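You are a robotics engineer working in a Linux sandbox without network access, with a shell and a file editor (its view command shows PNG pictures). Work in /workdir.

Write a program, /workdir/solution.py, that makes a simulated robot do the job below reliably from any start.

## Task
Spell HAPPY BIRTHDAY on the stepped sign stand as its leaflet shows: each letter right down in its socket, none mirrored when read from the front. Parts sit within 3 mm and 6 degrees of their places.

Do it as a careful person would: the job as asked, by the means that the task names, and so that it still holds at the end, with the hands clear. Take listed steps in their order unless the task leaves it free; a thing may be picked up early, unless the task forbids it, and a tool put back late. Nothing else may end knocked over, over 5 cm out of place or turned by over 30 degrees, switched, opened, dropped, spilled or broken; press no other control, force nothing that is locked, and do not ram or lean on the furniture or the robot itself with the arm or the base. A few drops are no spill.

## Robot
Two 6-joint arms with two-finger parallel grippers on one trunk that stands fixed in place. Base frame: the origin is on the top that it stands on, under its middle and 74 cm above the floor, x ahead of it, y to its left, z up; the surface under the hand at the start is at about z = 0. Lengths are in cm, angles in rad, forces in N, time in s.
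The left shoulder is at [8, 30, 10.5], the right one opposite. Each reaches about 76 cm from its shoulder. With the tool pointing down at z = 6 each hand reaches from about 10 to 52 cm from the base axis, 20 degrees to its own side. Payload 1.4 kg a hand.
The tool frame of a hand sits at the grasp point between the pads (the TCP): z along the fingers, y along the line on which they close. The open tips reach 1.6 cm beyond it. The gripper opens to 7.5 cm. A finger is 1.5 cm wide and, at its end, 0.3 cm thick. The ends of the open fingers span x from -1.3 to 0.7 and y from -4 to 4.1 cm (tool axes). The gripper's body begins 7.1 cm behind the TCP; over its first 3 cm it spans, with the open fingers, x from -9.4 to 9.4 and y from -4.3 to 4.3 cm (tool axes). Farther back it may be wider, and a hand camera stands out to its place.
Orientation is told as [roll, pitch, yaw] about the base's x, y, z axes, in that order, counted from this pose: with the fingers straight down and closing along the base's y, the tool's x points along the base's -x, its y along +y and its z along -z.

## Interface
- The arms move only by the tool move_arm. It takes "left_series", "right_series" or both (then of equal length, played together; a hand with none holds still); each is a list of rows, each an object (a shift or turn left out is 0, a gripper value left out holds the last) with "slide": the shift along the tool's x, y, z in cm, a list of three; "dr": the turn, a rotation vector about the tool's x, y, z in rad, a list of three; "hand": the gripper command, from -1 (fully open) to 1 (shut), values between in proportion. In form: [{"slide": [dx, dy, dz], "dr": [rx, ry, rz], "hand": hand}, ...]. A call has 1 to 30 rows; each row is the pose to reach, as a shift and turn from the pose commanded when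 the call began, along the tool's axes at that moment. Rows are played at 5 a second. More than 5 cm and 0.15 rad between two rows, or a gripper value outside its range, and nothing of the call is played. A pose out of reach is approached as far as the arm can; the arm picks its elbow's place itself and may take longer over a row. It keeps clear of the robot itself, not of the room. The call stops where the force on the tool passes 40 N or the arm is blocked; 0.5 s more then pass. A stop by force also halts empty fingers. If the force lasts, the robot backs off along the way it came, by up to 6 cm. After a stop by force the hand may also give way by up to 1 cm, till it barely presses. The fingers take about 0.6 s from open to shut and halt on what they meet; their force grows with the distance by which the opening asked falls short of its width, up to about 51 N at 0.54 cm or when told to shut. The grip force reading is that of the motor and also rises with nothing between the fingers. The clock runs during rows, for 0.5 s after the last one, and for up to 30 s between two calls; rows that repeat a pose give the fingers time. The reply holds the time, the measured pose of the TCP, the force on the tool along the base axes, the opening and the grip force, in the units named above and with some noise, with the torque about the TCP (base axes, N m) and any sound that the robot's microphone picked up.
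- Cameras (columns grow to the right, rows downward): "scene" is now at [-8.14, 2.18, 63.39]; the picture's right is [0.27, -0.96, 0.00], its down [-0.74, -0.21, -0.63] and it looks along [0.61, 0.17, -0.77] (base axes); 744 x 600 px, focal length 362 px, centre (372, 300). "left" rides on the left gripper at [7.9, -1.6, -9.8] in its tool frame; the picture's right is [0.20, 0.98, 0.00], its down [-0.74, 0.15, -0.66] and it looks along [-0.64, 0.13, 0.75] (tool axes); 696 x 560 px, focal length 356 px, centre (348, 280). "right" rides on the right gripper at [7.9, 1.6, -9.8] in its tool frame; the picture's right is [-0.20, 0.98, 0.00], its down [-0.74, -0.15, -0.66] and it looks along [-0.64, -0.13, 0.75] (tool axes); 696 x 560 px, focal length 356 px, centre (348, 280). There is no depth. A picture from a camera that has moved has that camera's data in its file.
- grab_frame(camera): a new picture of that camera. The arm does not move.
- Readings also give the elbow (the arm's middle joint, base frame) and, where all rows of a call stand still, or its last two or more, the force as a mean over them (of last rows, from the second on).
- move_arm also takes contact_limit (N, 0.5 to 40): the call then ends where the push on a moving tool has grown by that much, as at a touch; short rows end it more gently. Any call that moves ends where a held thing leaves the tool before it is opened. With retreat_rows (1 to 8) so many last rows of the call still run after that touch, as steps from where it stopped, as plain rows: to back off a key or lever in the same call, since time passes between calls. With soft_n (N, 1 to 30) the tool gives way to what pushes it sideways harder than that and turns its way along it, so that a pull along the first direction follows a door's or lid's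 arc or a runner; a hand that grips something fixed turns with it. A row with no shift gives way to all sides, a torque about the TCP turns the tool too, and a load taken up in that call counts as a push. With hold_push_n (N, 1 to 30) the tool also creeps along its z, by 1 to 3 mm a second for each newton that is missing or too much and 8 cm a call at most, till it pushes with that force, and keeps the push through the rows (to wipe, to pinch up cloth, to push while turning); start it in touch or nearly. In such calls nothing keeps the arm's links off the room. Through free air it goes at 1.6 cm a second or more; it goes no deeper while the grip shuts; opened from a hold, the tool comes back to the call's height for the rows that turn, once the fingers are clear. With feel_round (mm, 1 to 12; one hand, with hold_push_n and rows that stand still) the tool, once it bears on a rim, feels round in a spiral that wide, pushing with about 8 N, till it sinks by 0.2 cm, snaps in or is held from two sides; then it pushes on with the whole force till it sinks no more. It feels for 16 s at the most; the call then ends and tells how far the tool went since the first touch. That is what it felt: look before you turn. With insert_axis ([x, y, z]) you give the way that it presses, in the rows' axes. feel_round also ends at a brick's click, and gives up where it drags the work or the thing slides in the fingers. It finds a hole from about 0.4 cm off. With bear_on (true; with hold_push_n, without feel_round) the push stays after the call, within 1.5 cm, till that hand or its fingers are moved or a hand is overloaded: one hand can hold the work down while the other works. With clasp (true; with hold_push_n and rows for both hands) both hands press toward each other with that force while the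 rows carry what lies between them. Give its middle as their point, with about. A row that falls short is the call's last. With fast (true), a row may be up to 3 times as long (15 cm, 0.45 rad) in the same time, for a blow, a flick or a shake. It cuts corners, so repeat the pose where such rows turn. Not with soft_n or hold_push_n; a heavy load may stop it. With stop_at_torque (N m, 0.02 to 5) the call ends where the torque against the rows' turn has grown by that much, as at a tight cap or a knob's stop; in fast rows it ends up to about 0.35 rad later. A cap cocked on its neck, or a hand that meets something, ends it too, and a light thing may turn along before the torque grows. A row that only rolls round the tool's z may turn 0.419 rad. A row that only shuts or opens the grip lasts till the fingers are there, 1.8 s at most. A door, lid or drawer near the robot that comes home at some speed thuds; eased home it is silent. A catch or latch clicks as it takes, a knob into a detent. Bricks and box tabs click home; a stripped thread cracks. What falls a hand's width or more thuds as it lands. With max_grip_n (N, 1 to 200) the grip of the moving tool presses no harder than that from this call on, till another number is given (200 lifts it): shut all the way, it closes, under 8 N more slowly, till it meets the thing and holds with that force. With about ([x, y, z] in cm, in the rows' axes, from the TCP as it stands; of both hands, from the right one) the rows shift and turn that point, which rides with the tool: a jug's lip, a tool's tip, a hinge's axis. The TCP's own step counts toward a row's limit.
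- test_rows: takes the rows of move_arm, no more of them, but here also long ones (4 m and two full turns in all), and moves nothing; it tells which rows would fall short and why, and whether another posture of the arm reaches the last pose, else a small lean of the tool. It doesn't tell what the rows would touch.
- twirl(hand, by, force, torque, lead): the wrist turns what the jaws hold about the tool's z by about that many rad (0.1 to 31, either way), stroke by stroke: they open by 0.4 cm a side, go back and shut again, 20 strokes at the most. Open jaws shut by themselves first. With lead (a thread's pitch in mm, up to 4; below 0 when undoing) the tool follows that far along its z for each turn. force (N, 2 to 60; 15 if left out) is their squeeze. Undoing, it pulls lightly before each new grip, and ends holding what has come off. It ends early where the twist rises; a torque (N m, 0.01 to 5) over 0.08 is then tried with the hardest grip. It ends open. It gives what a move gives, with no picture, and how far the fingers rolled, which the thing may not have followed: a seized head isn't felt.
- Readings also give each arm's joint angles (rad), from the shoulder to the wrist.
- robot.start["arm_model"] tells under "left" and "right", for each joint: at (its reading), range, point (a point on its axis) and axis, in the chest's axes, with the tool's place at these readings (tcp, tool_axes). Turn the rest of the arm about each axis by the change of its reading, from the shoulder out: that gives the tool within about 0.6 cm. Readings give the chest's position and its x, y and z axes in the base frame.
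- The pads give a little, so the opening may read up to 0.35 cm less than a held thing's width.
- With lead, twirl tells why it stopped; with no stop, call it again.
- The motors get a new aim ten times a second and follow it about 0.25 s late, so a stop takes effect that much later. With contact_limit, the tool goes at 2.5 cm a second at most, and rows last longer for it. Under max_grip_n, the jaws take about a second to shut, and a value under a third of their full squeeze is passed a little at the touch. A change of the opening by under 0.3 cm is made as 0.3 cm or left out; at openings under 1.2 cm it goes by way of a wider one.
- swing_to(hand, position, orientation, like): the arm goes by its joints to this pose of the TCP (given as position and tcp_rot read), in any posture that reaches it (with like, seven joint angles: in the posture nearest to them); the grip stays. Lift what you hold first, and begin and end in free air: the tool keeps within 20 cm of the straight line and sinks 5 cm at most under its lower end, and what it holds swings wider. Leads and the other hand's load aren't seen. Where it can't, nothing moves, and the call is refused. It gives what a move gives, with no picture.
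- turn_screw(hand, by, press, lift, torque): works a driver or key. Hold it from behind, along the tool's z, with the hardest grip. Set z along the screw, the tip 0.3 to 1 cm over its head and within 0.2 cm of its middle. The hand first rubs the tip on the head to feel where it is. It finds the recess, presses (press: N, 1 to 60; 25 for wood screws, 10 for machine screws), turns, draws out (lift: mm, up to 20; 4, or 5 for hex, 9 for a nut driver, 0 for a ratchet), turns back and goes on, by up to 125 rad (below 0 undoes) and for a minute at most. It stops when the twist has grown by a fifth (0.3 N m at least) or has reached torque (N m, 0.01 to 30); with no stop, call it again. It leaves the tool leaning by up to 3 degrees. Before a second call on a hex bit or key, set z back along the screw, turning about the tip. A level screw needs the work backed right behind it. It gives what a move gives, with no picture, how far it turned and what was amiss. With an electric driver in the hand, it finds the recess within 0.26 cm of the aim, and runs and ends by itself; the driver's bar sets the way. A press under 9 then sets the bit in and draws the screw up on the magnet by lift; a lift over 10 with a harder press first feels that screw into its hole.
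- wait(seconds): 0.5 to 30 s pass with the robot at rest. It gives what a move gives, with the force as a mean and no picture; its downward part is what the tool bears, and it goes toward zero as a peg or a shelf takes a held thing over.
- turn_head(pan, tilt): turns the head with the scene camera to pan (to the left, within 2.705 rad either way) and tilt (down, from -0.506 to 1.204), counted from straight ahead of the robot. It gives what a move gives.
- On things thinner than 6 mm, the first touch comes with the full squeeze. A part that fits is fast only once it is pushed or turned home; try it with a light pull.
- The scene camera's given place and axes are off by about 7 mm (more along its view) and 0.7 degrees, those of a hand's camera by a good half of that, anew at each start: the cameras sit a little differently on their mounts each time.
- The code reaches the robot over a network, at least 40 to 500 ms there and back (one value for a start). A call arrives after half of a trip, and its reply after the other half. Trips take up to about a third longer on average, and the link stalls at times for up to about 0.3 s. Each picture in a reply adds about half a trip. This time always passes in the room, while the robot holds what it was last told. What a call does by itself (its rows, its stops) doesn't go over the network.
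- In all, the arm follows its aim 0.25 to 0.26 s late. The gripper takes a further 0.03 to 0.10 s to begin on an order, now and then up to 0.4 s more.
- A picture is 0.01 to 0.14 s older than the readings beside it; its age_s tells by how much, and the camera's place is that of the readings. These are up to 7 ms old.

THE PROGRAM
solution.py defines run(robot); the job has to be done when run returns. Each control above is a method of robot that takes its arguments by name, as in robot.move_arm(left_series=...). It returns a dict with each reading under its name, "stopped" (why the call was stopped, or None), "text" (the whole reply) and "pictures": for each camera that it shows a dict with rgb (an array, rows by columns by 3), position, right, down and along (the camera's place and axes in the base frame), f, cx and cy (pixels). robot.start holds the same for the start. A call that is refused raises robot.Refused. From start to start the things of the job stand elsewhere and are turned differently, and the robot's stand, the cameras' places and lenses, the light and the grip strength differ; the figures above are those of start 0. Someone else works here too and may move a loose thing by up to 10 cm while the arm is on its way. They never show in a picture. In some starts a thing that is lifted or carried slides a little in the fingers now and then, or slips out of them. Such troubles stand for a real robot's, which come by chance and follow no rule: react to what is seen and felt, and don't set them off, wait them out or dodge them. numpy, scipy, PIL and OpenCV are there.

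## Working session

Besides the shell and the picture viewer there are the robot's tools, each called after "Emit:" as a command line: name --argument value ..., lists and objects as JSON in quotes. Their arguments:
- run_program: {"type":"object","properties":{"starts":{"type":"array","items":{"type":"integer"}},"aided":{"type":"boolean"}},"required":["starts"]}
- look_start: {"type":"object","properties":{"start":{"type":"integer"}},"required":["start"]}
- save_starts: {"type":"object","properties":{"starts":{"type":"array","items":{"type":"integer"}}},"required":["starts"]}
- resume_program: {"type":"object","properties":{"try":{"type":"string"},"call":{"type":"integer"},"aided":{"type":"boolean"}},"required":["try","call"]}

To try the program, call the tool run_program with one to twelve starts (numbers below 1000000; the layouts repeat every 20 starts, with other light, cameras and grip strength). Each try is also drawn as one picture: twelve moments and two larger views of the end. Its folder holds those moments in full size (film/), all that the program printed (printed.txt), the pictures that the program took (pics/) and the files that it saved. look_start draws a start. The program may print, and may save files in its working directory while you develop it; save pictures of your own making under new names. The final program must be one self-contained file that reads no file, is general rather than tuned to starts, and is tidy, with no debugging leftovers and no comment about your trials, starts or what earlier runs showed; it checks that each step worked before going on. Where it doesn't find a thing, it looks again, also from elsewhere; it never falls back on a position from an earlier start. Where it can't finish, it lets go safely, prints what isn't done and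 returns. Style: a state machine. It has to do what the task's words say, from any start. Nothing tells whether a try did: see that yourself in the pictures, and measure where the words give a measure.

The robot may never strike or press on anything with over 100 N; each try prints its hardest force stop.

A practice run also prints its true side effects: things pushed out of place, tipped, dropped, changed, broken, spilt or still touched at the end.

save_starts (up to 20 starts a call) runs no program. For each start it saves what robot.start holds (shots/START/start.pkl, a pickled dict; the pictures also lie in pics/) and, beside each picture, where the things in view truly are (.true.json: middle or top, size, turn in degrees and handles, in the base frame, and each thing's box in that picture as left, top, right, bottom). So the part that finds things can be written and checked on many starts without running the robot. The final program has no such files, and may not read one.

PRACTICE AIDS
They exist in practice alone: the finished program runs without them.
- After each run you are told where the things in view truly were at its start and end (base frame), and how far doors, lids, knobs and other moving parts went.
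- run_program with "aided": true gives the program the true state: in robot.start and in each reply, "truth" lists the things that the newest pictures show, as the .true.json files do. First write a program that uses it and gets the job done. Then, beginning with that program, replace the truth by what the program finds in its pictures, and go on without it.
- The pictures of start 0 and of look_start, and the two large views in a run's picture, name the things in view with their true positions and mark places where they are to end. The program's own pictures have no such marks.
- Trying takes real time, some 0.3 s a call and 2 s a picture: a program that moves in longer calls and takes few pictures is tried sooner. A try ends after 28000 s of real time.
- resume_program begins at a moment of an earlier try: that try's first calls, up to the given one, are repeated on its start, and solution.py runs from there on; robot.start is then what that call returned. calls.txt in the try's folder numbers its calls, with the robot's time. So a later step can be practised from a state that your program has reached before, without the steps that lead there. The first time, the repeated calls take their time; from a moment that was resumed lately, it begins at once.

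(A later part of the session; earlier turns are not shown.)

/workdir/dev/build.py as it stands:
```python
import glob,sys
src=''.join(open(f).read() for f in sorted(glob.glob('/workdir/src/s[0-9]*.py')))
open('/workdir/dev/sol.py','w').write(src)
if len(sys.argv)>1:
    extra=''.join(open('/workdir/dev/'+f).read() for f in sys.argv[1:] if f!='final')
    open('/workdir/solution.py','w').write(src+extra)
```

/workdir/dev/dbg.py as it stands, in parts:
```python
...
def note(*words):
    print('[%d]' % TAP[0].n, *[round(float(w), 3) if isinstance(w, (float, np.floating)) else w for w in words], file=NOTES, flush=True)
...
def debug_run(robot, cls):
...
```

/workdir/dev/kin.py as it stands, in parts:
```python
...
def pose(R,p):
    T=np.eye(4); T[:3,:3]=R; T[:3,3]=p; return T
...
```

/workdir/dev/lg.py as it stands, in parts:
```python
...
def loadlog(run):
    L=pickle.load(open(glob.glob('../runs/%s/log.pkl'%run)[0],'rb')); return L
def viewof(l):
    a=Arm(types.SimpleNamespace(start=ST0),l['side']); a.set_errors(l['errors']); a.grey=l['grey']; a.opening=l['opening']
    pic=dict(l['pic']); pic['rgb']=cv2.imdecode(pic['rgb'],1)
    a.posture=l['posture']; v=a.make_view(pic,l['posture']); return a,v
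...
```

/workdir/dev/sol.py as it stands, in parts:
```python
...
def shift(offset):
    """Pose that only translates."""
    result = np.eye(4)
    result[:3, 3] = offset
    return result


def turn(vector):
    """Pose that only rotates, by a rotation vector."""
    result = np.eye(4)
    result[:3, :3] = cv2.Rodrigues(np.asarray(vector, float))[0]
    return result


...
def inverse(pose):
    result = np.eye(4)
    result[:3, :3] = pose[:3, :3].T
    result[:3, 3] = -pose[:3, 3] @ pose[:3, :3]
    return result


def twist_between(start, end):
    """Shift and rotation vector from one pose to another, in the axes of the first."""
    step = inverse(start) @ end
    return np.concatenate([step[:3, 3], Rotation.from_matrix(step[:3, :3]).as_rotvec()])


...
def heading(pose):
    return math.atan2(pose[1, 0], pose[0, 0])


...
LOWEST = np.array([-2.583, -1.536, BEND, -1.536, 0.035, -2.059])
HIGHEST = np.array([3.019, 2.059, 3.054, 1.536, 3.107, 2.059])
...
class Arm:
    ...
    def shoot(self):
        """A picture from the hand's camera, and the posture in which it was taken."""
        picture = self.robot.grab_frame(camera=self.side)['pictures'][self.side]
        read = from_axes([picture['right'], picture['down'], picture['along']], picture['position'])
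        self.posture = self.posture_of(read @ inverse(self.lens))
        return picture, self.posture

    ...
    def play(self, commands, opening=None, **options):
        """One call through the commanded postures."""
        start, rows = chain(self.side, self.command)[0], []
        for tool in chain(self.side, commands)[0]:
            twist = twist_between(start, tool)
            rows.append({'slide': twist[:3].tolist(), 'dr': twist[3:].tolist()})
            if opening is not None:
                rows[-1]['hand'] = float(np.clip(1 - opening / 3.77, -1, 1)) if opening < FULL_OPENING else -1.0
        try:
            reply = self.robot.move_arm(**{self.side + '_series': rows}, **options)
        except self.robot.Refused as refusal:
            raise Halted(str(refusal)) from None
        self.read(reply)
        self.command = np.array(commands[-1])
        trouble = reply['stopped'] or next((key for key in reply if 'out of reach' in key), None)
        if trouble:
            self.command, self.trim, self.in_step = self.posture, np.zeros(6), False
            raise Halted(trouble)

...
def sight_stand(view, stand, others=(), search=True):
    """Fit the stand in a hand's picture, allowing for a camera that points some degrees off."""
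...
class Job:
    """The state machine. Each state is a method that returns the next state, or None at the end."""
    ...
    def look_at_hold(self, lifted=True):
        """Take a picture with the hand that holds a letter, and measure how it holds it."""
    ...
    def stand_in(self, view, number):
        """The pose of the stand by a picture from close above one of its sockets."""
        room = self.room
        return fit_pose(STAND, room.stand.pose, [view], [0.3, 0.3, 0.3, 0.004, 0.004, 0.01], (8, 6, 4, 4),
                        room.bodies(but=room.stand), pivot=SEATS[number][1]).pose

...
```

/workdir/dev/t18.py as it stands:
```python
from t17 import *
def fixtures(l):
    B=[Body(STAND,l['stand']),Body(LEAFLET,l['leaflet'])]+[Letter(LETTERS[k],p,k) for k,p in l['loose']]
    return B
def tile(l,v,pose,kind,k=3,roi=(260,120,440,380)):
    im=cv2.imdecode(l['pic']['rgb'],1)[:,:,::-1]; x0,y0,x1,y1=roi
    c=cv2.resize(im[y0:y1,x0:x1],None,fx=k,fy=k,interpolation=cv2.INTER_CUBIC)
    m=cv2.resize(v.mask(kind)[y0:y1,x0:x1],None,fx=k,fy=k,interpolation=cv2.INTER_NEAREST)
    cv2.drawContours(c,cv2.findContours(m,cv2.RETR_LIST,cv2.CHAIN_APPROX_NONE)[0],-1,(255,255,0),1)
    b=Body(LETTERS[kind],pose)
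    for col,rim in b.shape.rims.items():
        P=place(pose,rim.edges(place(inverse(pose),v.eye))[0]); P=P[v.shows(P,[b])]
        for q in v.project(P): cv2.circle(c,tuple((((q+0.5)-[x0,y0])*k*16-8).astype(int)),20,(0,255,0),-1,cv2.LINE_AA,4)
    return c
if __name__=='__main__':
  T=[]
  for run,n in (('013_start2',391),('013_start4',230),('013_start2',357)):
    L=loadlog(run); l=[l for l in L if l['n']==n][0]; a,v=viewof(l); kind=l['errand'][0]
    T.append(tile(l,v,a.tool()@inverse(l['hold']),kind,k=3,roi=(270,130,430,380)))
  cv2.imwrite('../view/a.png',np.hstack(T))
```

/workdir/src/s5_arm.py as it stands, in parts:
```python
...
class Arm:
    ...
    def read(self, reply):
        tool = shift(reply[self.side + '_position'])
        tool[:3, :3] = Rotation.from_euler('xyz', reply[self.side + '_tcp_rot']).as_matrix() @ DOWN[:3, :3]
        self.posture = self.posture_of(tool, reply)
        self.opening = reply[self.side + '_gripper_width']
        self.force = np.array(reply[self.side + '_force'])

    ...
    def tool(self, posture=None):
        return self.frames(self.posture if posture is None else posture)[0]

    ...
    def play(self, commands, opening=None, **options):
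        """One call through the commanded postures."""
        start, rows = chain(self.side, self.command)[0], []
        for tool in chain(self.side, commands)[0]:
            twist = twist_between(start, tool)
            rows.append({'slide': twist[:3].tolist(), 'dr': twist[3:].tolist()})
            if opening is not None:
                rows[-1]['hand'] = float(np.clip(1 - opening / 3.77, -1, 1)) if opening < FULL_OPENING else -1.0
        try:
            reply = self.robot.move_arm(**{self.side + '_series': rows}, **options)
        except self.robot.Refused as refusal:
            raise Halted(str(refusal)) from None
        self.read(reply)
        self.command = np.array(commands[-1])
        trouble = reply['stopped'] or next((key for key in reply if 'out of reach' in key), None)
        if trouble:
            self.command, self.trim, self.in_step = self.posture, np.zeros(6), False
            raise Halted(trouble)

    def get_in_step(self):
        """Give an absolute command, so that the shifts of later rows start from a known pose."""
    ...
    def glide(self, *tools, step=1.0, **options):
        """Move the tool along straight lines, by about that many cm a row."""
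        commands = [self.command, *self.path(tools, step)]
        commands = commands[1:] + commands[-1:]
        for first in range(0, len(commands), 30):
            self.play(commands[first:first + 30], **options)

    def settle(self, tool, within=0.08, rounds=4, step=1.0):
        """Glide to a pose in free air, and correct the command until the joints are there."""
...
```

```bash
cd /workdir; python - <<'E'
p='src/s5_arm.py'; s=open(p).read()
s=s.replace('''        self.command, self.trim, self.in_step = self.posture, np.zeros(6), False

    def relax''','''        self.get_in_step()

    def relax''')
open(p,'w').write(s)
E
cd dev; cat > exp7.py <<'E'

def stir(radius, yaw, rock, depth=-0.9, top=0.85, period=7):
    out = []
    for i in range(28):
        a = 2 * math.pi * i / period; amp = min(1, (i + 1) / 2, (27 - i) / 6)
        z = top + (depth - top) * min(1, i / 22)
        out.append(shift([radius * amp * math.cos(a), radius * amp * math.sin(a), z]) @ turn([-rock * amp * math.sin(a), rock * amp * math.cos(a), yaw * amp * math.sin(1.5 * a)]))
    return out + out[-1:] * 2
STRATEGIES = {'plain': stir(0, 0, 0), 'r3': stir(0.3, 0, 0), 'r5': stir(0.5, 0, 0), 'yaw': stir(0, 0.08, 0), 'r4yaw': stir(0.4, 0.06, 0), 'rock': stir(0, 0, 0.05), 'r4light': stir(0.4, 0.0, 0, -0.3)}
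class Exp(Job):
    def insert(self):
        errand = self.errand; arm = errand.arm
        if errand.seat not in (0, 1): return None
        seat = self.stand_in(self.look_at_hold(), errand.seat) @ errand.target; h = self.held.hold
        rel = lambda: twist_between(seat, arm.tool() @ inverse(h))
        note('axes', seat[:2, 1], arm.side, arm.posture)
        for name, way in STRATEGIES.items():
            res = []
            for dx, dy in ((0, 0), (0.22, 0), (0, 0.22), (-0.22, 0), (0, -0.22), (0.17, 0.17), (-0.17, -0.17)):
                aim = seat @ shift([dx, dy, 0])
                try:
                    arm.settle(aim @ shift(1.15 * Z) @ h, 0.07, rounds=3)
                    arm.play([np.clip(arm.aim(aim @ each @ h, 0.004) + arm.trim, LOWEST + 0.002, HIGHEST - 0.002) for each in way])
                    res.append(rel())
                    arm.glide(seat @ shift(1.8 * Z) @ h, step=0.7)
                except Exception as e:
                    note('trouble', repr(e)); arm.get_in_step()
            res = np.array(res); note(name, int((res[:, 2] < 0.22).sum()), res[:, 2].round(2), 'seated at', res[res[:, 2] < 0.22][:, :2].mean(0))
        self.patience = 30
        return Job.insert(self)
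def run(robot):
    debug_run(robot, Exp)
E
python build.py dbg.py exp7.py
```

```text
(no output)
```

Emit:
run_program --starts '[14,7,4]' --aided false

```text
start 14: the program ran to its end; ended at 3614 s after 1576 calls; force stops 0; side effects: signp is still touched; picture: runs/016_start14/film.png
truly, at the start (base frame, cm): birthday sign stand middle [37.8, 18.3, 3.4], turned -87.0 degrees; capital h sign letter middle [23.9, 0.4, 2.5], turned -75.0 degrees; capital a sign letter middle [29.0, 48.1, 2.5], turned 86.0 degrees; capital p sign letter middle [40.0, -6.6, 2.5], turned -101.0 degrees; capital p sign letter middle [44.1, 40.5, 2.5], turned -72.0 degrees; capital y sign letter middle [24.0, 27.9, 2.5], turned -149.0 degrees; capital b sign letter middle [31.6, -6.9, 2.5], turned -75.0 degrees; capital i sign letter middle [31.4, 41.1, 2.5], turned 96.0 degrees; capital r sign letter middle [26.1, 15.8, 2.5], turned -163.0 degrees; capital t sign letter middle [21.9, 6.7, 2.5], turned -144.0 degrees; capital h sign letter middle [32.2, -15.2, 2.5], turned -58.0 degrees; capital d sign letter middle [20.1, 36.6, 2.5], turned 119.0 degrees; capital a sign letter middle [24.0, -14.0, 2.5], turned -29.0 degrees; capital y sign letter middle [37.7, 45.1, 2.5], turned -59.0 degrees; screen panel middle [42.0, -27.0, 2.0], turned -90.0 degrees; eraser bar middle [33.0, -27.0, 2.8], turned 0.0 degrees
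truly, at the end (base frame, cm): birthday sign stand middle [37.7, 18.2, 3.4], turned -87.0 degrees; capital h sign letter middle [40.6, 26.4, 8.5], turned -87.0 degrees; capital a sign letter middle [40.8, 22.4, 8.5], turned -86.0 degrees; capital p sign letter middle [40.0, -6.6, 2.5], turned -101.0 degrees; capital p sign letter middle [41.1, 18.5, 9.8], turned -87.0 degrees; capital y sign letter middle [24.0, 27.9, 2.5], turned -149.0 degrees; capital b sign letter middle [31.6, -6.9, 2.5], turned -75.0 degrees; capital i sign letter middle [31.4, 41.1, 2.5], turned 96.0 degrees; capital r sign letter middle [26.1, 15.8, 2.5], turned -163.0 degrees; capital t sign letter middle [21.9, 6.7, 2.5], turned -144.0 degrees; capital h sign letter middle [32.2, -15.2, 2.5], turned -58.0 degrees; capital a sign letter middle [24.0, -14.0, 2.5], turned -29.0 degrees; birthday sign leaflet middle [57.4, 14.5, 13.3], turned -91.0 degrees
solution.py:1852: RuntimeWarning: Mean of empty slice.
  res = np.array(res); note(name, int((res[:, 2] < 0.22).sum()), res[:, 2].round(2), 'seated at', res[res[:, 2] < 0.22][:, :2].mean(0))
  ret = um.true_divide(
calls 1576 pictures 49 cpu 37

start 7: the program ran to its end; ended at 1423 s after 666 calls; force stops 0; side effects: signp is still touched; picture: runs/016_start7/film.png
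truly, at the start (base frame, cm): birthday sign stand middle [44.2, 15.1, 3.4], turned -89.0 degrees; capital h sign letter middle [23.5, 2.4, 2.5], turned -107.0 degrees; capital a sign letter middle [21.6, 40.9, 2.5], turned 87.0 degrees; capital p sign letter middle [51.4, -5.8, 2.5], turned -124.0 degrees; capital p sign letter middle [46.8, 38.2, 2.5], turned -70.0 degrees; capital y sign letter middle [22.8, 17.1, 2.5], turned 11.0 degrees; capital b sign letter middle [39.1, -6.6, 2.5], turned -105.0 degrees; capital i sign letter middle [35.6, 36.4, 2.5], turned 90.0 degrees; capital r sign letter middle [34.5, 17.7, 2.5], turned 125.0 degrees; capital t sign letter middle [23.2, 12.2, 2.5], turned -135.0 degrees; capital h sign letter middle [34.3, -1.3, 2.5], turned -113.0 degrees; capital d sign letter middle [40.0, 44.0, 2.5], turned 19.0 degrees; capital a sign letter middle [41.5, -17.4, 2.5], turned 179.0 degrees; capital y sign letter middle [51.5, 51.3, 2.5], turned 64.0 degrees; eraser bar middle [38.0, -27.0, 2.8], turned 0.0 degrees; parts rest middle [40.0, -27.0, 1.0], turned -90.0 degrees
truly, at the end (base frame, cm): birthday sign stand middle [44.2, 15.1, 3.4], turned -89.0 degrees; capital h sign letter middle [23.5, 2.4, 2.5], turned -107.0 degrees; capital a sign letter middle [47.4, 19.2, 8.5], turned -89.0 degrees; capital p sign letter middle [51.4, -5.8, 2.5], turned -124.0 degrees; capital p sign letter middle [47.6, 15.3, 9.5], turned -89.0 degrees; capital y sign letter middle [22.8, 17.1, 2.5], turned 11.0 degrees; capital b sign letter middle [39.1, -6.6, 2.5], turned -105.0 degrees; capital r sign letter middle [34.5, 17.7, 2.5], turned 125.0 degrees; capital t sign letter middle [23.2, 12.2, 2.5], turned -135.0 degrees; capital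 h sign letter middle [47.3, 23.2, 8.5], turned -89.0 degrees; capital a sign letter middle [41.5, -17.4, 2.5], turned 179.0 degrees; birthday sign leaflet middle [62.2, 20.9, 13.3], turned -91.0 degrees; screen panel middle [47.0, -27.0, 2.0], turned -90.0 degrees; parts rest middle [40.0, -27.0, 1.0], turned -90.0 degrees
calls 666 pictures 33 cpu 24

start 4: the program ran to its end; ended at 500 s after 155 calls; force stops 0; side effects: none; picture: runs/016_start4/film.png
truly, at the start (base frame, cm): birthday sign stand middle [35.7, 12.4, 3.4], turned -86.0 degrees; capital h sign letter middle [14.3, -0.2, 2.5], turned -85.0 degrees; capital a sign letter middle [17.0, 33.1, 2.5], turned 101.0 degrees; capital p sign letter middle [40.4, -7.9, 2.5], turned 171.0 degrees; capital p sign letter middle [44.0, 37.3, 2.5], turned -79.0 degrees; capital y sign letter middle [12.8, 11.2, 2.5], turned 47.0 degrees; capital b sign letter middle [32.9, -12.9, 2.5], turned -116.0 degrees; capital i sign letter middle [29.2, 32.7, 2.5], turned 109.0 degrees; capital r sign letter middle [25.5, 21.6, 2.5], turned -4.0 degrees; capital t sign letter middle [24.8, 2.5, 2.5], turned -137.0 degrees; capital h sign letter middle [18.7, -7.3, 2.5], turned -45.0 degrees; capital d sign letter middle [16.4, 23.8, 2.5], turned 78.0 degrees; capital a sign letter middle [11.6, -13.6, 2.5], turned -158.0 degrees; capital y sign letter middle [33.0, 41.1, 2.5], turned -79.0 degrees; screen panel middle [37.0, -32.0, 2.0], turned -90.0 degrees; parts rest middle [30.0, -32.0, 1.0], turned -90.0 degrees
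truly, at the end (base frame, cm): birthday sign stand middle [34.9, 9.5, 3.4], turned -86.0 degrees; capital h sign letter middle [14.3, -0.2, 2.5], turned -85.0 degrees; capital p sign letter middle [40.4, -7.9, 2.5], turned 171.0 degrees; capital y sign letter middle [12.8, 11.2, 2.5], turned 47.0 degrees; capital b sign letter middle [32.9, -12.9, 2.5], turned -116.0 degrees; capital r sign letter middle [25.5, 21.6, 2.5], turned -4.0 degrees; capital t sign letter middle [24.8, 2.5, 2.5], turned -137.0 degrees; capital h sign letter middle [25.0, -10.6, 2.5], turned -48.0 degrees; capital d sign letter middle [16.4, 23.8, 2.5], turned 78.0 degrees; capital a sign letter middle [11.6, -13.6, 2.5], turned -158.0 degrees; capital y sign letter middle [33.0, 41.1, 2.5], turned -79.0 degrees; drawing stylus middle [20.9, -32.0, 2.1], turned -90.0 degrees; eraser bar middle [28.0, -32.0, 2.8], turned 0.0 degrees; parts rest middle [30.0, -32.0, 1.0], turned -90.0 degrees; screen panel middle [37.0, -32.0, 2.0], turned -90.0 degrees; birthday sign leaflet middle [53.9, 9.8, 13.3], turned -90.0 degrees
not done
calls 155 pictures 35 cpu 98
```

```bash
cd /workdir/runs; for s in 14 7 4; do grep -v -E "new |search|hold|seat |seen" 016_start$s/notes.txt | cut -c1-160; done
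```

```text
[45] calibration 16 16 1.09
[47] errand 0 H left 10 0 0.167 0.979
[63] axes [-0.999 -0.044] left [ 0.149  0.302  1.526  1.296  1.423 -1.32 ]
[103] plain 3 [0.12 0.17 0.95 0.89 0.89 0.18 0.9 ] seated at [ 0.18  -0.022]
[143] r3 1 [0.17 0.56 0.55 1.23 1.2  1.19 1.17] seated at [ 0.201 -0.036]
[185] r5 0 [1.19 0.48 0.58 1.22 1.23 1.24 0.55] seated at [nan nan]
[227] yaw 0 [1.18 0.5  0.57 1.23 0.49 0.6  1.25] seated at [nan nan]
[269] r4yaw 0 [1.2  0.48 0.58 1.21 0.51 0.6  1.24] seated at [nan nan]
[311] rock 0 [1.2  1.18 0.56 1.2  1.2  1.18 1.19] seated at [nan nan]
[353] r4light 0 [1.18 0.5  0.58 1.24 1.28 1.23 1.22] seated at [nan nan]
[359]   FAILED [0.089 0.451 1.052 0.021 0.001 0.004]
[365] axes [-0.999 -0.047] left [ 0.162  0.314  1.496  1.325  1.45  -1.316]
[403] plain 5 [0.08 0.09 0.11 0.85 0.06 0.09 0.85] seated at [ 0.088 -0.068]
[441] r3 5 [0.09 0.11 0.88 0.84 0.1  0.11 0.09] seated at [ 0.129 -0.093]
[478] r5 6 [0.1  0.11 0.11 0.85 0.09 0.09 0.08] seated at [ 0.116 -0.088]
[518] yaw 5 [0.1  0.07 0.11 0.88 0.1  0.08 0.87] seated at [ 0.104 -0.081]
[556] r4yaw 5 [0.08 0.07 0.1  0.85 0.08 0.09 0.85] seated at [ 0.129 -0.077]
[596] rock 3 [0.06 0.07 0.87 0.85 0.84 0.1  0.83] seated at [ 0.185 -0.108]
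[635] r4light 4 [0.11 0.13 0.89 0.87 0.1  0.14 0.86] seated at [ 0.093 -0.072]
[641]   push [ 0.008 -0.031  1.207  0.002 -0.     0.   ] [ 0.039 -0.016  0.059 -0.012  0.001 -0.002]
[644]   felt [ 0.059 -0.067  0.12  -0.029 -0.004 -0.001]
[649] errand 1 A left 3 1 0.567 0.983
[666] axes [0.999 0.042] left [ 0.254  0.349  1.459  1.309  1.433 -1.208]
[706] plain 3 [0.09 0.85 0.69 0.07 0.76 0.84 0.08] seated at [-0.174  0.045]
[744] r3 3 [0.06 0.86 0.79 0.06 0.87 0.83 0.08] seated at [-0.158  0.061]
[782] r5 4 [0.05 0.83 0.82 0.07 0.08 0.82 0.06] seated at [-0.126  0.073]
[821] yaw 4 [0.85 0.83 0.05 0.07 0.07 0.83 0.05] seated at [-0.14   0.047]
[860] r4yaw 5 [0.07 0.83 0.04 0.08 0.07 0.83 0.08] seated at [-0.14   0.038]
[894] rock 4 [0.06 0.82 0.78 0.07 0.1  0.8  0.07] seated at [-0.112  0.047]
[931] r4light 4 [0.06 0.86 0.83 0.06 0.12 0.81 0.09] seated at [-0.157  0.039]
[938]   push [ 0.071  0.073  1.273  0.003 -0.001  0.001] [ 0.01   0.186  0.811  0.021 -0.007  0.003]
[941]   felt [ 0.122  0.388  0.903  0.056 -0.015  0.025]
[942]   FAILED [ 0.071  0.073  1.273  0.003 -0.001  0.001]
[947] axes [0.999 0.048] left [ 0.267  0.36   1.437  1.337  1.454 -1.212]
[981] plain 6 [0.1  0.08 0.83 0.09 0.1  0.04 0.09] seated at [-0.049  0.004]
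[1019] r3 5 [0.05 0.86 0.82 0.07 0.1  0.05 0.11] seated at [-0.057  0.006]
[1059] r5 4 [0.08 0.85 0.81 0.09 0.09 0.84 0.07] seated at [-0.071  0.036]
[1099] yaw 1 [0.07 0.84 0.47 0.51 0.56 0.48 0.46] seated at [-0.064  0.036]
[1140] r4yaw 0 [0.51 0.5  0.45 0.56 0.51 0.47 0.49] seated at [nan nan]
[1182] rock 0 [1.34 1.22 1.22 0.52 0.51 0.48 0.54] seated at [nan nan]
[1223] r4light 0 [0.51 0.49 1.21 1.2  0.48 0.56 0.52] seated at [nan nan]
[1230]   push [-0.065 -0.023  1.068 -0.002  0.002  0.   ] [-0.074  0.006  0.482  0.013 -0.002 -0.   ]
[1233]   felt [-0.174  0.056  0.543  0.027  0.011  0.004]
[1234]   FAILED [-0.065 -0.023  1.068 -0.002  0.002  0.   ]
[1235] divert True
[1246] errand 1 A left 4 1 0.576 0.983
[1262] axes [0.999 0.052] left [ 0.173  0.307  1.545  1.233  1.256 -1.278]
[1303] plain 2 [0.66 0.77 0.02 0.02 0.8  0.8  0.79] seated at [-0.203  0.077]
[1345] r3 2 [0.01 0.76 0.75 0.78 0.8  0.78 0.05] seated at [-0.203  0.076]
[1387] r5 3 [ 0.77  0.77  0.77 -0.01  0.05  0.79  0.01] seated at [-0.182  0.056]
[1426] yaw 4 [-0.    0.78  0.01  0.01  0.76  0.76  0.03] seated at [-0.131  0.057]
[1464] r4yaw 4 [-0.01  0.77  0.78  0.02  0.04  0.79  0.01] seated at [-0.135  0.061]
[1506] rock 3 [0.75 0.78 0.78 0.05 0.04 0.75 0.02] seated at [-0.108  0.05 ]
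[1546] r4light 5 [0.04 0.06 0.04 0.05 0.8  0.62 0.03] seated at [-0.166  0.053]
[1550]   push [ 0.028 -0.024  1.141 -0.003  0.     0.001] [-0.138  0.019  0.044  0.011 -0.001  0.005]
[1553]   felt [-0.139  0.016  0.089  0.01   0.005  0.019]
[1558] errand 2 P left 4 2 0.456 0.733
[44] calibration 16 16 0.926
[45] errand 0 H left 11 0 0.226 0.99
[61] axes [-1.    -0.019] left [ 0.134  0.536  1.195  1.32   1.248 -1.375]
[100] plain 4 [-0.01  0.61  0.03 -0.02  0.78  0.04  0.71] seated at [-0.023  0.096]
[140] r3 4 [-0.    0.78  0.   -0.04  0.72  0.02  0.51] seated at [-0.028  0.106]
[180] r5 5 [ 0.74  0.71  0.05 -0.04 -0.    0.02 -0.02] seated at [-0.046  0.103]
[218] yaw 5 [-0.03 -0.02  0.   -0.07  0.68  0.    0.68] seated at [-0.015  0.109]
[260] r4yaw 4 [ 0.71  0.69  0.01 -0.06  0.76 -0.02 -0.06] seated at [-0.084  0.115]
[300] rock 4 [ 0.69 -0.03 -0.01 -0.03  0.68  0.02  0.71] seated at [0.009 0.092]
[337] r4light 2 [ 0.74  0.74  0.04 -0.03  0.71  0.82  0.71] seated at [-0.152  0.124]
[344]   push [ 0.021  0.009  1.023  0.002 -0.001 -0.001] [-0.039  0.087 -0.03  -0.007  0.003  0.   ]
[349] errand 1 A left 4 1 0.741 0.99
[366] axes [1.   0.02] left [ 0.219  0.56   1.163  1.306  1.249 -1.296]
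[401] plain 5 [-0.06 -0.09  0.67  0.02 -0.03  0.63 -0.04] seated at [ 0.005 -0.074]
[442] r3 3 [ 0.67 -0.04  0.68  0.68 -0.04  0.66 -0.04] seated at [ 0.024 -0.1  ]
[484] r5 1 [ 0.63  0.63  0.62  0.73 -0.06  0.64  0.67] seated at [ 0.101 -0.11 ]
[521] yaw 5 [-0.1  -0.1   0.66 -0.09 -0.05  0.63 -0.07] seated at [ 0.071 -0.104]
[558] r4yaw 2 [ 0.62  0.63  0.65  0.64 -0.07 -0.11  0.64] seated at [ 0.051 -0.11 ]
[600] rock 4 [-0.1   0.62  0.64 -0.06 -0.1   0.64 -0.09] seated at [ 0.07  -0.116]
[640] r4light 2 [ 0.67 -0.06  0.65  0.75 -0.03  0.68  0.73] seated at [ 0.061 -0.12 ]
[645]   push [ 0.015 -0.035  1.171  0.001  0.001  0.   ] [ 0.088 -0.09  -0.201  0.002  0.001  0.003]
[650] errand 2 P left 4 2 0.621 0.698
[45] calibration 16 14 0.904
[46] gone H [12.953 -2.412  2.475] 0.229 40.758
[46] gone D [15.004 22.023  2.527] 0.0 39.569
[46] errand 0 H right 3 None 2.003 0.928
[49] gone A [ 10.426 -15.973   2.57 ] 0.0 20.877
[72] errand 0 H left 10 0 0.002 0.928
[77] gone P [39.097 -5.747  2.521] 0.305 30.756
[77] pick: changed True (np.float64(4.123267578001183), np.float64(0.005231071160210278))
[80] gone T [23.401  0.583  2.642] 0.186 69.312
[80] errand 0 H left 10 0 0.002 0.928
[83] gone P [39.017 -5.614  2.524] 0.073 29.66
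[83] pick: changed True (np.float64(4.0943489181498), np.float64(0.04453003670012505))
[86] gone T [23.414  0.582  2.657] 0.172 69.307
[86] errand 0 H left 10 0 0.002 0.928
[89] gone P [39.004 -5.607  2.524] 0.026 29.575
[89] pick: changed True (np.float64(4.115915500340223), np.float64(0.0486443851102771))
[92] gone T [23.416  0.584  2.65 ] 0.196 69.307
[92] errand 0 H left 10 0 0.002 0.928
[95] gone P [39.017 -5.613  2.524] 0.082 29.547
[95] pick: changed True (np.float64(4.103268841218417), np.float64(0.04401073924926362))
[98] gone T [23.403  0.578  2.653] 0.195 69.327
[98] errand 0 H left 10 0 0.002 0.928
[101] gone P [39.    -5.605  2.524] 0.028 29.476
[101] pick: changed True (np.float64(4.134728119565463), np.float64(0.051256857148288835))
[104] gone T [23.413  0.584  2.62 ] 0.193 69.309
[104] errand 0 H left 10 0 0.002 0.928
[107] gone P [39.018 -5.609  2.524] 0.06 29.651
[107] pick: changed True (np.float64(4.145182492612557), np.float64(0.045548307249123225))
[110] gone T [23.414  0.541  2.65 ] 0.203 69.314
[110] errand 0 H left 10 0 0.002 0.928
[113] gone P [39.01  -5.604  2.523] 0.084 29.628
[113] pick: changed True (np.float64(4.143653045600664), np.float64(0.04762262527849885))
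[116] gone T [23.388  0.531  2.64 ] 0.19 69.324
[116] errand 0 H left 10 0 0.002 0.928
[119] gone P [39.009 -5.609  2.523] 0.076 29.738
[119] pick: changed True (np.float64(4.104692349087227), np.float64(0.049074099396277965))
[122] gone T [23.399  0.598  2.645] 0.189 69.304
[122] errand 0 H left 10 0 0.002 0.928
[125] gone P [39.012 -5.609  2.524] 0.044 29.837
[125] pick: changed True (np.float64(4.090043676307619), np.float64(0.04695158572884907))
[128] gone T [23.411  0.589  2.634] 0.193 69.309
[128] errand 0 H left 10 0 0.002 0.928
[131] gone P [39.014 -5.608  2.524] 0.08 29.532
[131] pick: changed True (np.float64(4.081802411238556), np.float64(0.042328536244268404))
[134] gone T [23.394  0.592  2.62 ] 0.193 69.319
[134] errand 0 H left 10 0 0.002 0.928
[137] gone P [39.02  -5.606  2.523] 0.061 29.515
[137] pick: changed True (np.float64(4.104792937056788), np.float64(0.04395525068736031))
[140] gone T [23.381  0.571  2.644] 0.202 69.306
[140] errand 0 H left 10 0 0.002 0.928
[143] gone P [39.015 -5.605  2.523] 0.099 29.635
[143] pick: changed True (np.float64(4.1177232236325905), np.float64(0.048509956756799644))
[146] gone T [23.404  0.584  2.643] 0.187 69.315
[146] errand 0 H left 10 0 0.002 0.928
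[149] gone P [39.008 -5.605  2.524] 0.038 29.618
[149] pick: changed True (np.float64(4.098816389592861), np.float64(0.04414644237433339))
[152] gone T [23.401  0.58   2.637] 0.202 69.322
[152] errand 0 H left 10 0 0.002 0.928
[155] gone P [39.013 -5.611  2.523] 0.069 29.568
[155] pick: changed True (np.float64(4.108462511031685), np.float64(0.045444576777152974))
```

```bash
cd /workdir/runs; grep -E "hold|FAILED|errand" 016_start14/notes.txt | cut -c1-120 | head -24; cd ../dev; cat > t23.py <<'E'
from t18 import *
L=loadlog('016_start4')
l0=L[16]
for l in L[:16]:
    l['errors']=np.zeros(17); l['grey']=l0['grey']; a,v=viewof(l); f=sight_stand(v,l['stand'])
    lf=None
    print(l['n'],l['side'],a.tool()[:3,3].round(0),f and (f.pose[:3,3].round(1),round(math.degrees(heading(f.pose)),1),round(f.share,2)))
print(L[0]['stand'][:2,3],l0['stand'][:2,3],[(m['side'],m['errors'][12:15]) for m in L[16:21:4]])
print([(k,p[:2,3].round(1)) for k,p in l0['loose'] if k=='H'])
E
python t23.py; head -50 ../runs/016_start4/calls.txt | tr '\n' ';' | sed 's/ s //g; s/move_arm/m/g; s/grab_frame/G/g'
```

```text
[47] errand 0 H left 10 0 0.167 0.979
[57]   hold 63 63 107 [ 0.1   -0.027  0.014  0.011 -0.002 -0.001] 
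[60]   hold 62 66 109 [ 0.092  0.016 -0.078 -0.003 -0.001 -0.001] 
[63]   hold 84 86 109 [-0.009 -0.001 -0.014  0.     0.003  0.002] 
[354]   hold 54 84 113 [-0.137 -0.026 -0.446 -0.005  0.031 -0.001] MOVED
[359]   FAILED [0.089 0.451 1.052 0.021 0.001 0.004]
[361]   hold 68 75 115 [-0.016 -0.02  -0.016 -0.002  0.001  0.008] 
[365]   hold 83 83 113 [ 0.009  0.021  0.008  0.003 -0.002 -0.007] 
[636]   hold 82 79 113 [-0.003  0.009  0.01   0.002 -0.001 -0.002] 
[645]   hold 42 43 84 [-0.009  0.001 -0.006  0.001  0.001  0.   ] 
[649] errand 1 A left 3 1 0.567 0.983
[659]   hold 77 78 96 [-0.002  0.058  0.052 -0.003  0.002 -0.008] 
[663]   hold 24 55 100 [ 0.005  0.    -0.326  0.002 -0.016  0.004] MOVED
[666]   hold 26 35 68 [-0.005 -0.03  -0.3   -0.001 -0.021  0.002] MOVED
[932]   hold 41 41 79 [-0.004  0.     0.006 -0.003 -0.    -0.001] 
[942]   hold 38 36 71 [-0.001 -0.006 -0.    -0.002 -0.    -0.002] 
[942]   FAILED [ 0.071  0.073  1.273  0.003 -0.001  0.001]
[944]   hold 70 73 107 [ 0.009  0.054 -0.011  0.013  0.     0.011] 
[947]   hold 42 44 75 [-0.013 -0.058  0.01  -0.014  0.    -0.007] 
[1224]   hold 28 36 76 [-0.005 -0.01  -0.012  0.005  0.     0.002] 
[1234]   hold 11 26 64 [ 0.183  0.018  0.188  0.001 -0.015 -0.   ] MOVED
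[1234]   FAILED [-0.065 -0.023  1.068 -0.002  0.002  0.   ]
[1238]   hold 51 90 119 [-0.03  -0.008 -0.262  0.002 -0.035 -0.   ] MOVED
[1241]   hold 89 89 109 [ 0.02   0.003 -0.018  0.    -0.002  0.001] 
9 left [31. 22. 18.] (array([36.3, 12.3, -0.1]), -86.8, 0.97)
11 left [31.  9. 18.] (array([35.7, 11.5, -0.2]), -86.6, 0.92)
13 left [26. 13. 13.] (array([34.4, 12.9,  0.4]), -86.4, 0.74)
15 left [34. 24. 20.] (array([34.9,  9.6, -0.5]), -86.2, 0.92)
18 left [31. 15. 18.] (array([35.1, 12.1, -0.4]), -86.5, 0.8)
20 left [27. 20. 15.] (array([34.9, 11.9,  0.6]), -86.7, 0.7)
22 left [27. 16. 13.] (array([34. , 13.3,  0.7]), -86.3, 0.46)
24 left [37. 17. 16.] (array([35.4, 12.2, -0.1]), -86.2, 0.85)
29 right [37. -1. 16.] (array([35. , 14.5, -1.2]), -87.4, 0.83)
31 right [31.  1. 15.] (array([35.6, 10.9,  0.2]), -88.0, 0.95)
33 right [32. -6. 20.] (array([35.4, 10.3, -0.7]), -87.8, 0.93)
35 right [29.  0. 15.] (array([34.7, 10.9,  0.1]), -87.7, 0.95)
37 right [34.  8. 24.] (array([35. , 11.1, -0.7]), -87.7, 1.0)
39 right [29. -4. 21.] (array([36.1, 11.2,  0.3]), -88.1, 0.94)
41 right [36. 10. 17.] (array([35.1, 11.6, -0.4]), -87.8, 0.97)
43 right [33. -7. 20.] (array([36. , 11.1,  0.5]), -88.3, 0.99)
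[36.473 13.468] [33.365 11.81 ] [('right', array([ 0.124,  1.746, -0.125])), ('right', array([ 0.124,  1.746, -0.125]))]
[('H', array([17.2, -5.1])), ('H', array([12.8,  2. ]))]
1 0.8swing_to;2 4.8m;3 8.0m;4 8.8swing_to;5 12.9m;6 16.1m;7 16.2G;8 22.1m;9 22.2G;10 24.5m;11 24.6G;12 27.1m;13 27.3G;14 32.6m;15 32.7G;16 37.6m;17 42.4m;18 42.6G;19 45.1m;20 45.2G;21 49.1m;22 49.2G;23 53.7m;24 53.8G;25 58.2m;26 62.4m;27 65.7m;28 69.9m;29 70.0G;30 72.5m;31 72.6G;32 76.5m;33 76.6G;34 78.6m;35 78.7G;36 81.4m;37 81.5G;38 88.2m;39 88.3G;40 90.6m;41 90.7G;42 93.7m;43 93.8G;44 98.7m;45 103.3m;46 108.8G;47 123.0m;48 128.0m;49 128.1G;50 129.8m;
```

View /workdir/runs/016_start4/film.png

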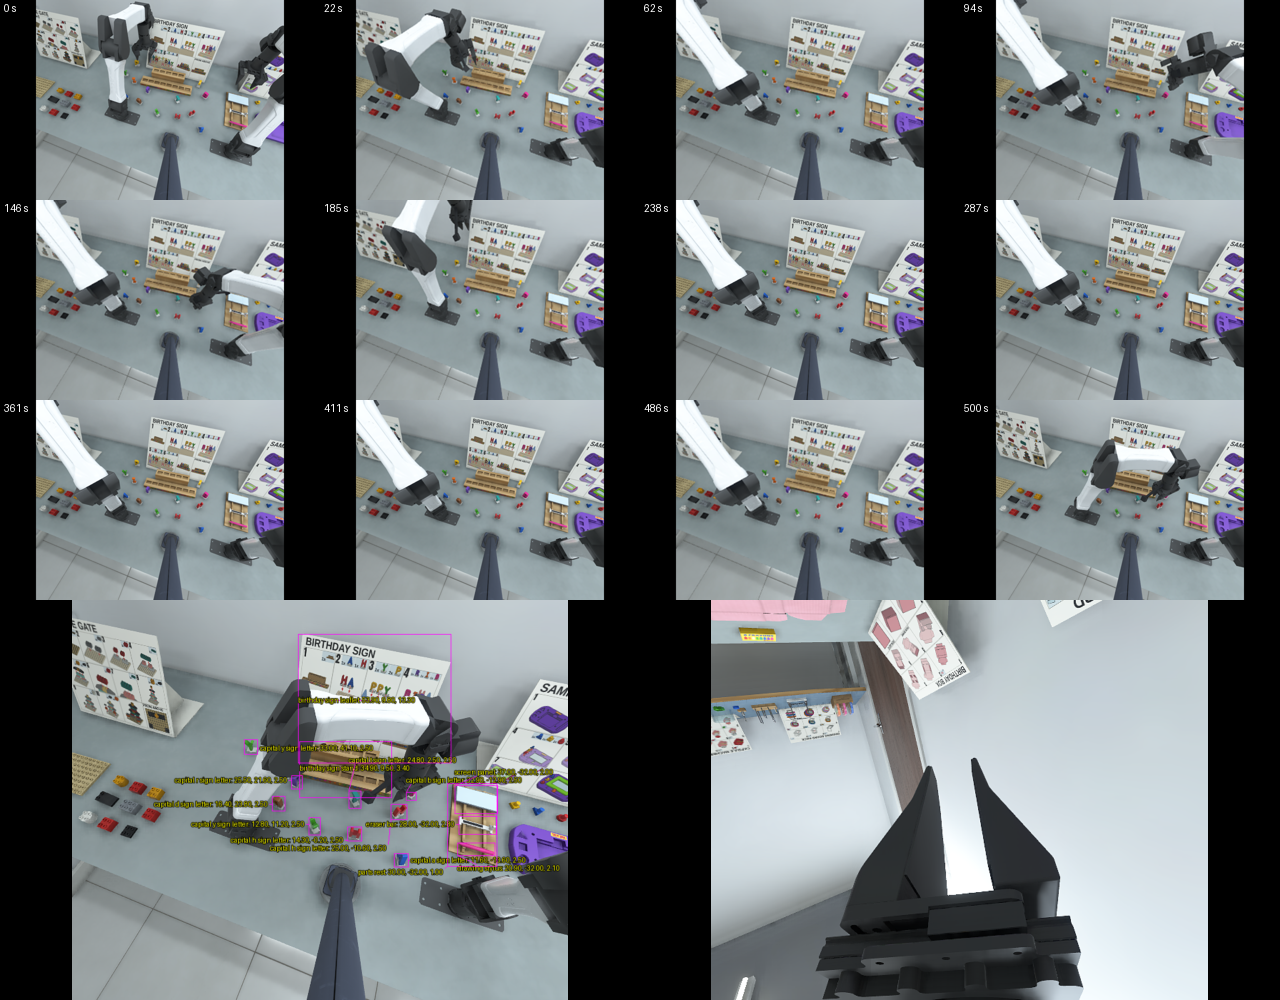

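```bash
cd /workdir; wc -l src/*.py; cat dev/build.py; cat dev/dbg.py; cat dev/main.py
```

```text
   86 src/s1_geometry.py
  246 src/s2_shapes.py
  153 src/s3_vision.py
  118 src/s4_kinematics.py
  250 src/s5_arm.py
  258 src/s6_finding.py
  245 src/s7_planning.py
  423 src/s8_job.py
 1779 total
import glob,sys
src=''.join(open(f).read() for f in sorted(glob.glob('/workdir/src/s[0-9]*.py')))
open('/workdir/dev/sol.py','w').write(src)
if len(sys.argv)>1:
    extra=''.join(open('/workdir/dev/'+f).read() for f in sys.argv[1:] if f!='final')
    open('/workdir/solution.py','w').write(src+extra)

import pickle, time, traceback
np.set_printoptions(precision=3, suppress=True, linewidth=200)
LOG = []
class Tap:
    def __init__(s, robot):
        s.r = robot; s.start = robot.start; s.Refused = robot.Refused; s.n = 0; s.truth = None; s.last = robot.start
    def __getattr__(s, name):
        f = getattr(s.r, name)
        def g(**kw):
            r = f(**kw); s.n += 1
            if r.get('truth'): s.truth = r['truth']
            if name != 'grab_frame': s.last = r
            if r['stopped'] and 'it sank' not in r['stopped'] or any('out of reach' in k for k in r) or 'sound' in r['text'] or 'thud' in r['text']: note('STOP', name, r['stopped'], [x for x in r['text'].split('\n') if 'sound' in x or 'thud' in x], [(k, r[k]) for k in r if 'out of reach' in k])
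            return r
        return g
TAP = [None]; NOTES = open('notes.txt', 'w')
def note(*words):
    print('[%d]' % TAP[0].n, *[round(float(w), 3) if isinstance(w, (float, np.floating)) else w for w in words], file=NOTES, flush=True)
def SEEN(job, seat):
    arm = job.errand.arm; view = arm.look(); hold = find_hold(view, job.errand.letter, arm.tool(), job.held.hold, job.room.bodies(), True)
    view.screens.append(Letter(job.errand.letter.shape, arm.tool() @ inverse(hold)))
    note('  seen', twist_between(job.stand_in(view, job.errand.seat) @ job.errand.target, arm.tool() @ inverse(hold)), arm.force)
_make = Arm.shoot
def make_view(self):
    v = _make(self); job = JOB[0]; picture = v[0]
    LOG.append(dict(n=TAP[0].n, side=self.side, pic={k: (cv2.imencode('.png', x, [cv2.IMWRITE_PNG_COMPRESSION, 1])[1] if k == 'rgb' else x) for k, x in picture.items()}, grey=self.grey, errors=self.errors, posture=self.posture, opening=self.opening,
                    stand=job.room.stand.pose, leaflet=job.room.leaflet.pose, seated=list(job.room.seated), loose=[(l.kind, l.pose) for l in job.room.loose], hold=job.held and job.held.hold, state=STATE[0] or state_name(),
                    errand=job.errand and (job.errand.letter.kind, job.errand.arm.side, job.errand.grip.hold, job.errand.target, job.errand.seat, job.errand.letter.pose), truth=TAP[0].truth))
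    return v
Arm.shoot = make_view
def state_name():
    import sys
    f = sys._getframe(); names = []
    while f: names.append(f.f_code.co_name); f = f.f_back
    return names[names.index('run') - 1]
JOB = [None]; STATE = ['']
def debug_run(robot, cls):
    TAP[0] = Tap(robot); job = JOB[0] = cls(TAP[0])
    try:
        job.run()
    except Exception:
        print(traceback.format_exc())
    pickle.dump(LOG, open('log.pkl', 'wb'))
    print('calls', TAP[0].n, 'pictures', len(LOG), 'cpu', round(time.process_time()))

def run(robot):
    debug_run(robot, Job)
```

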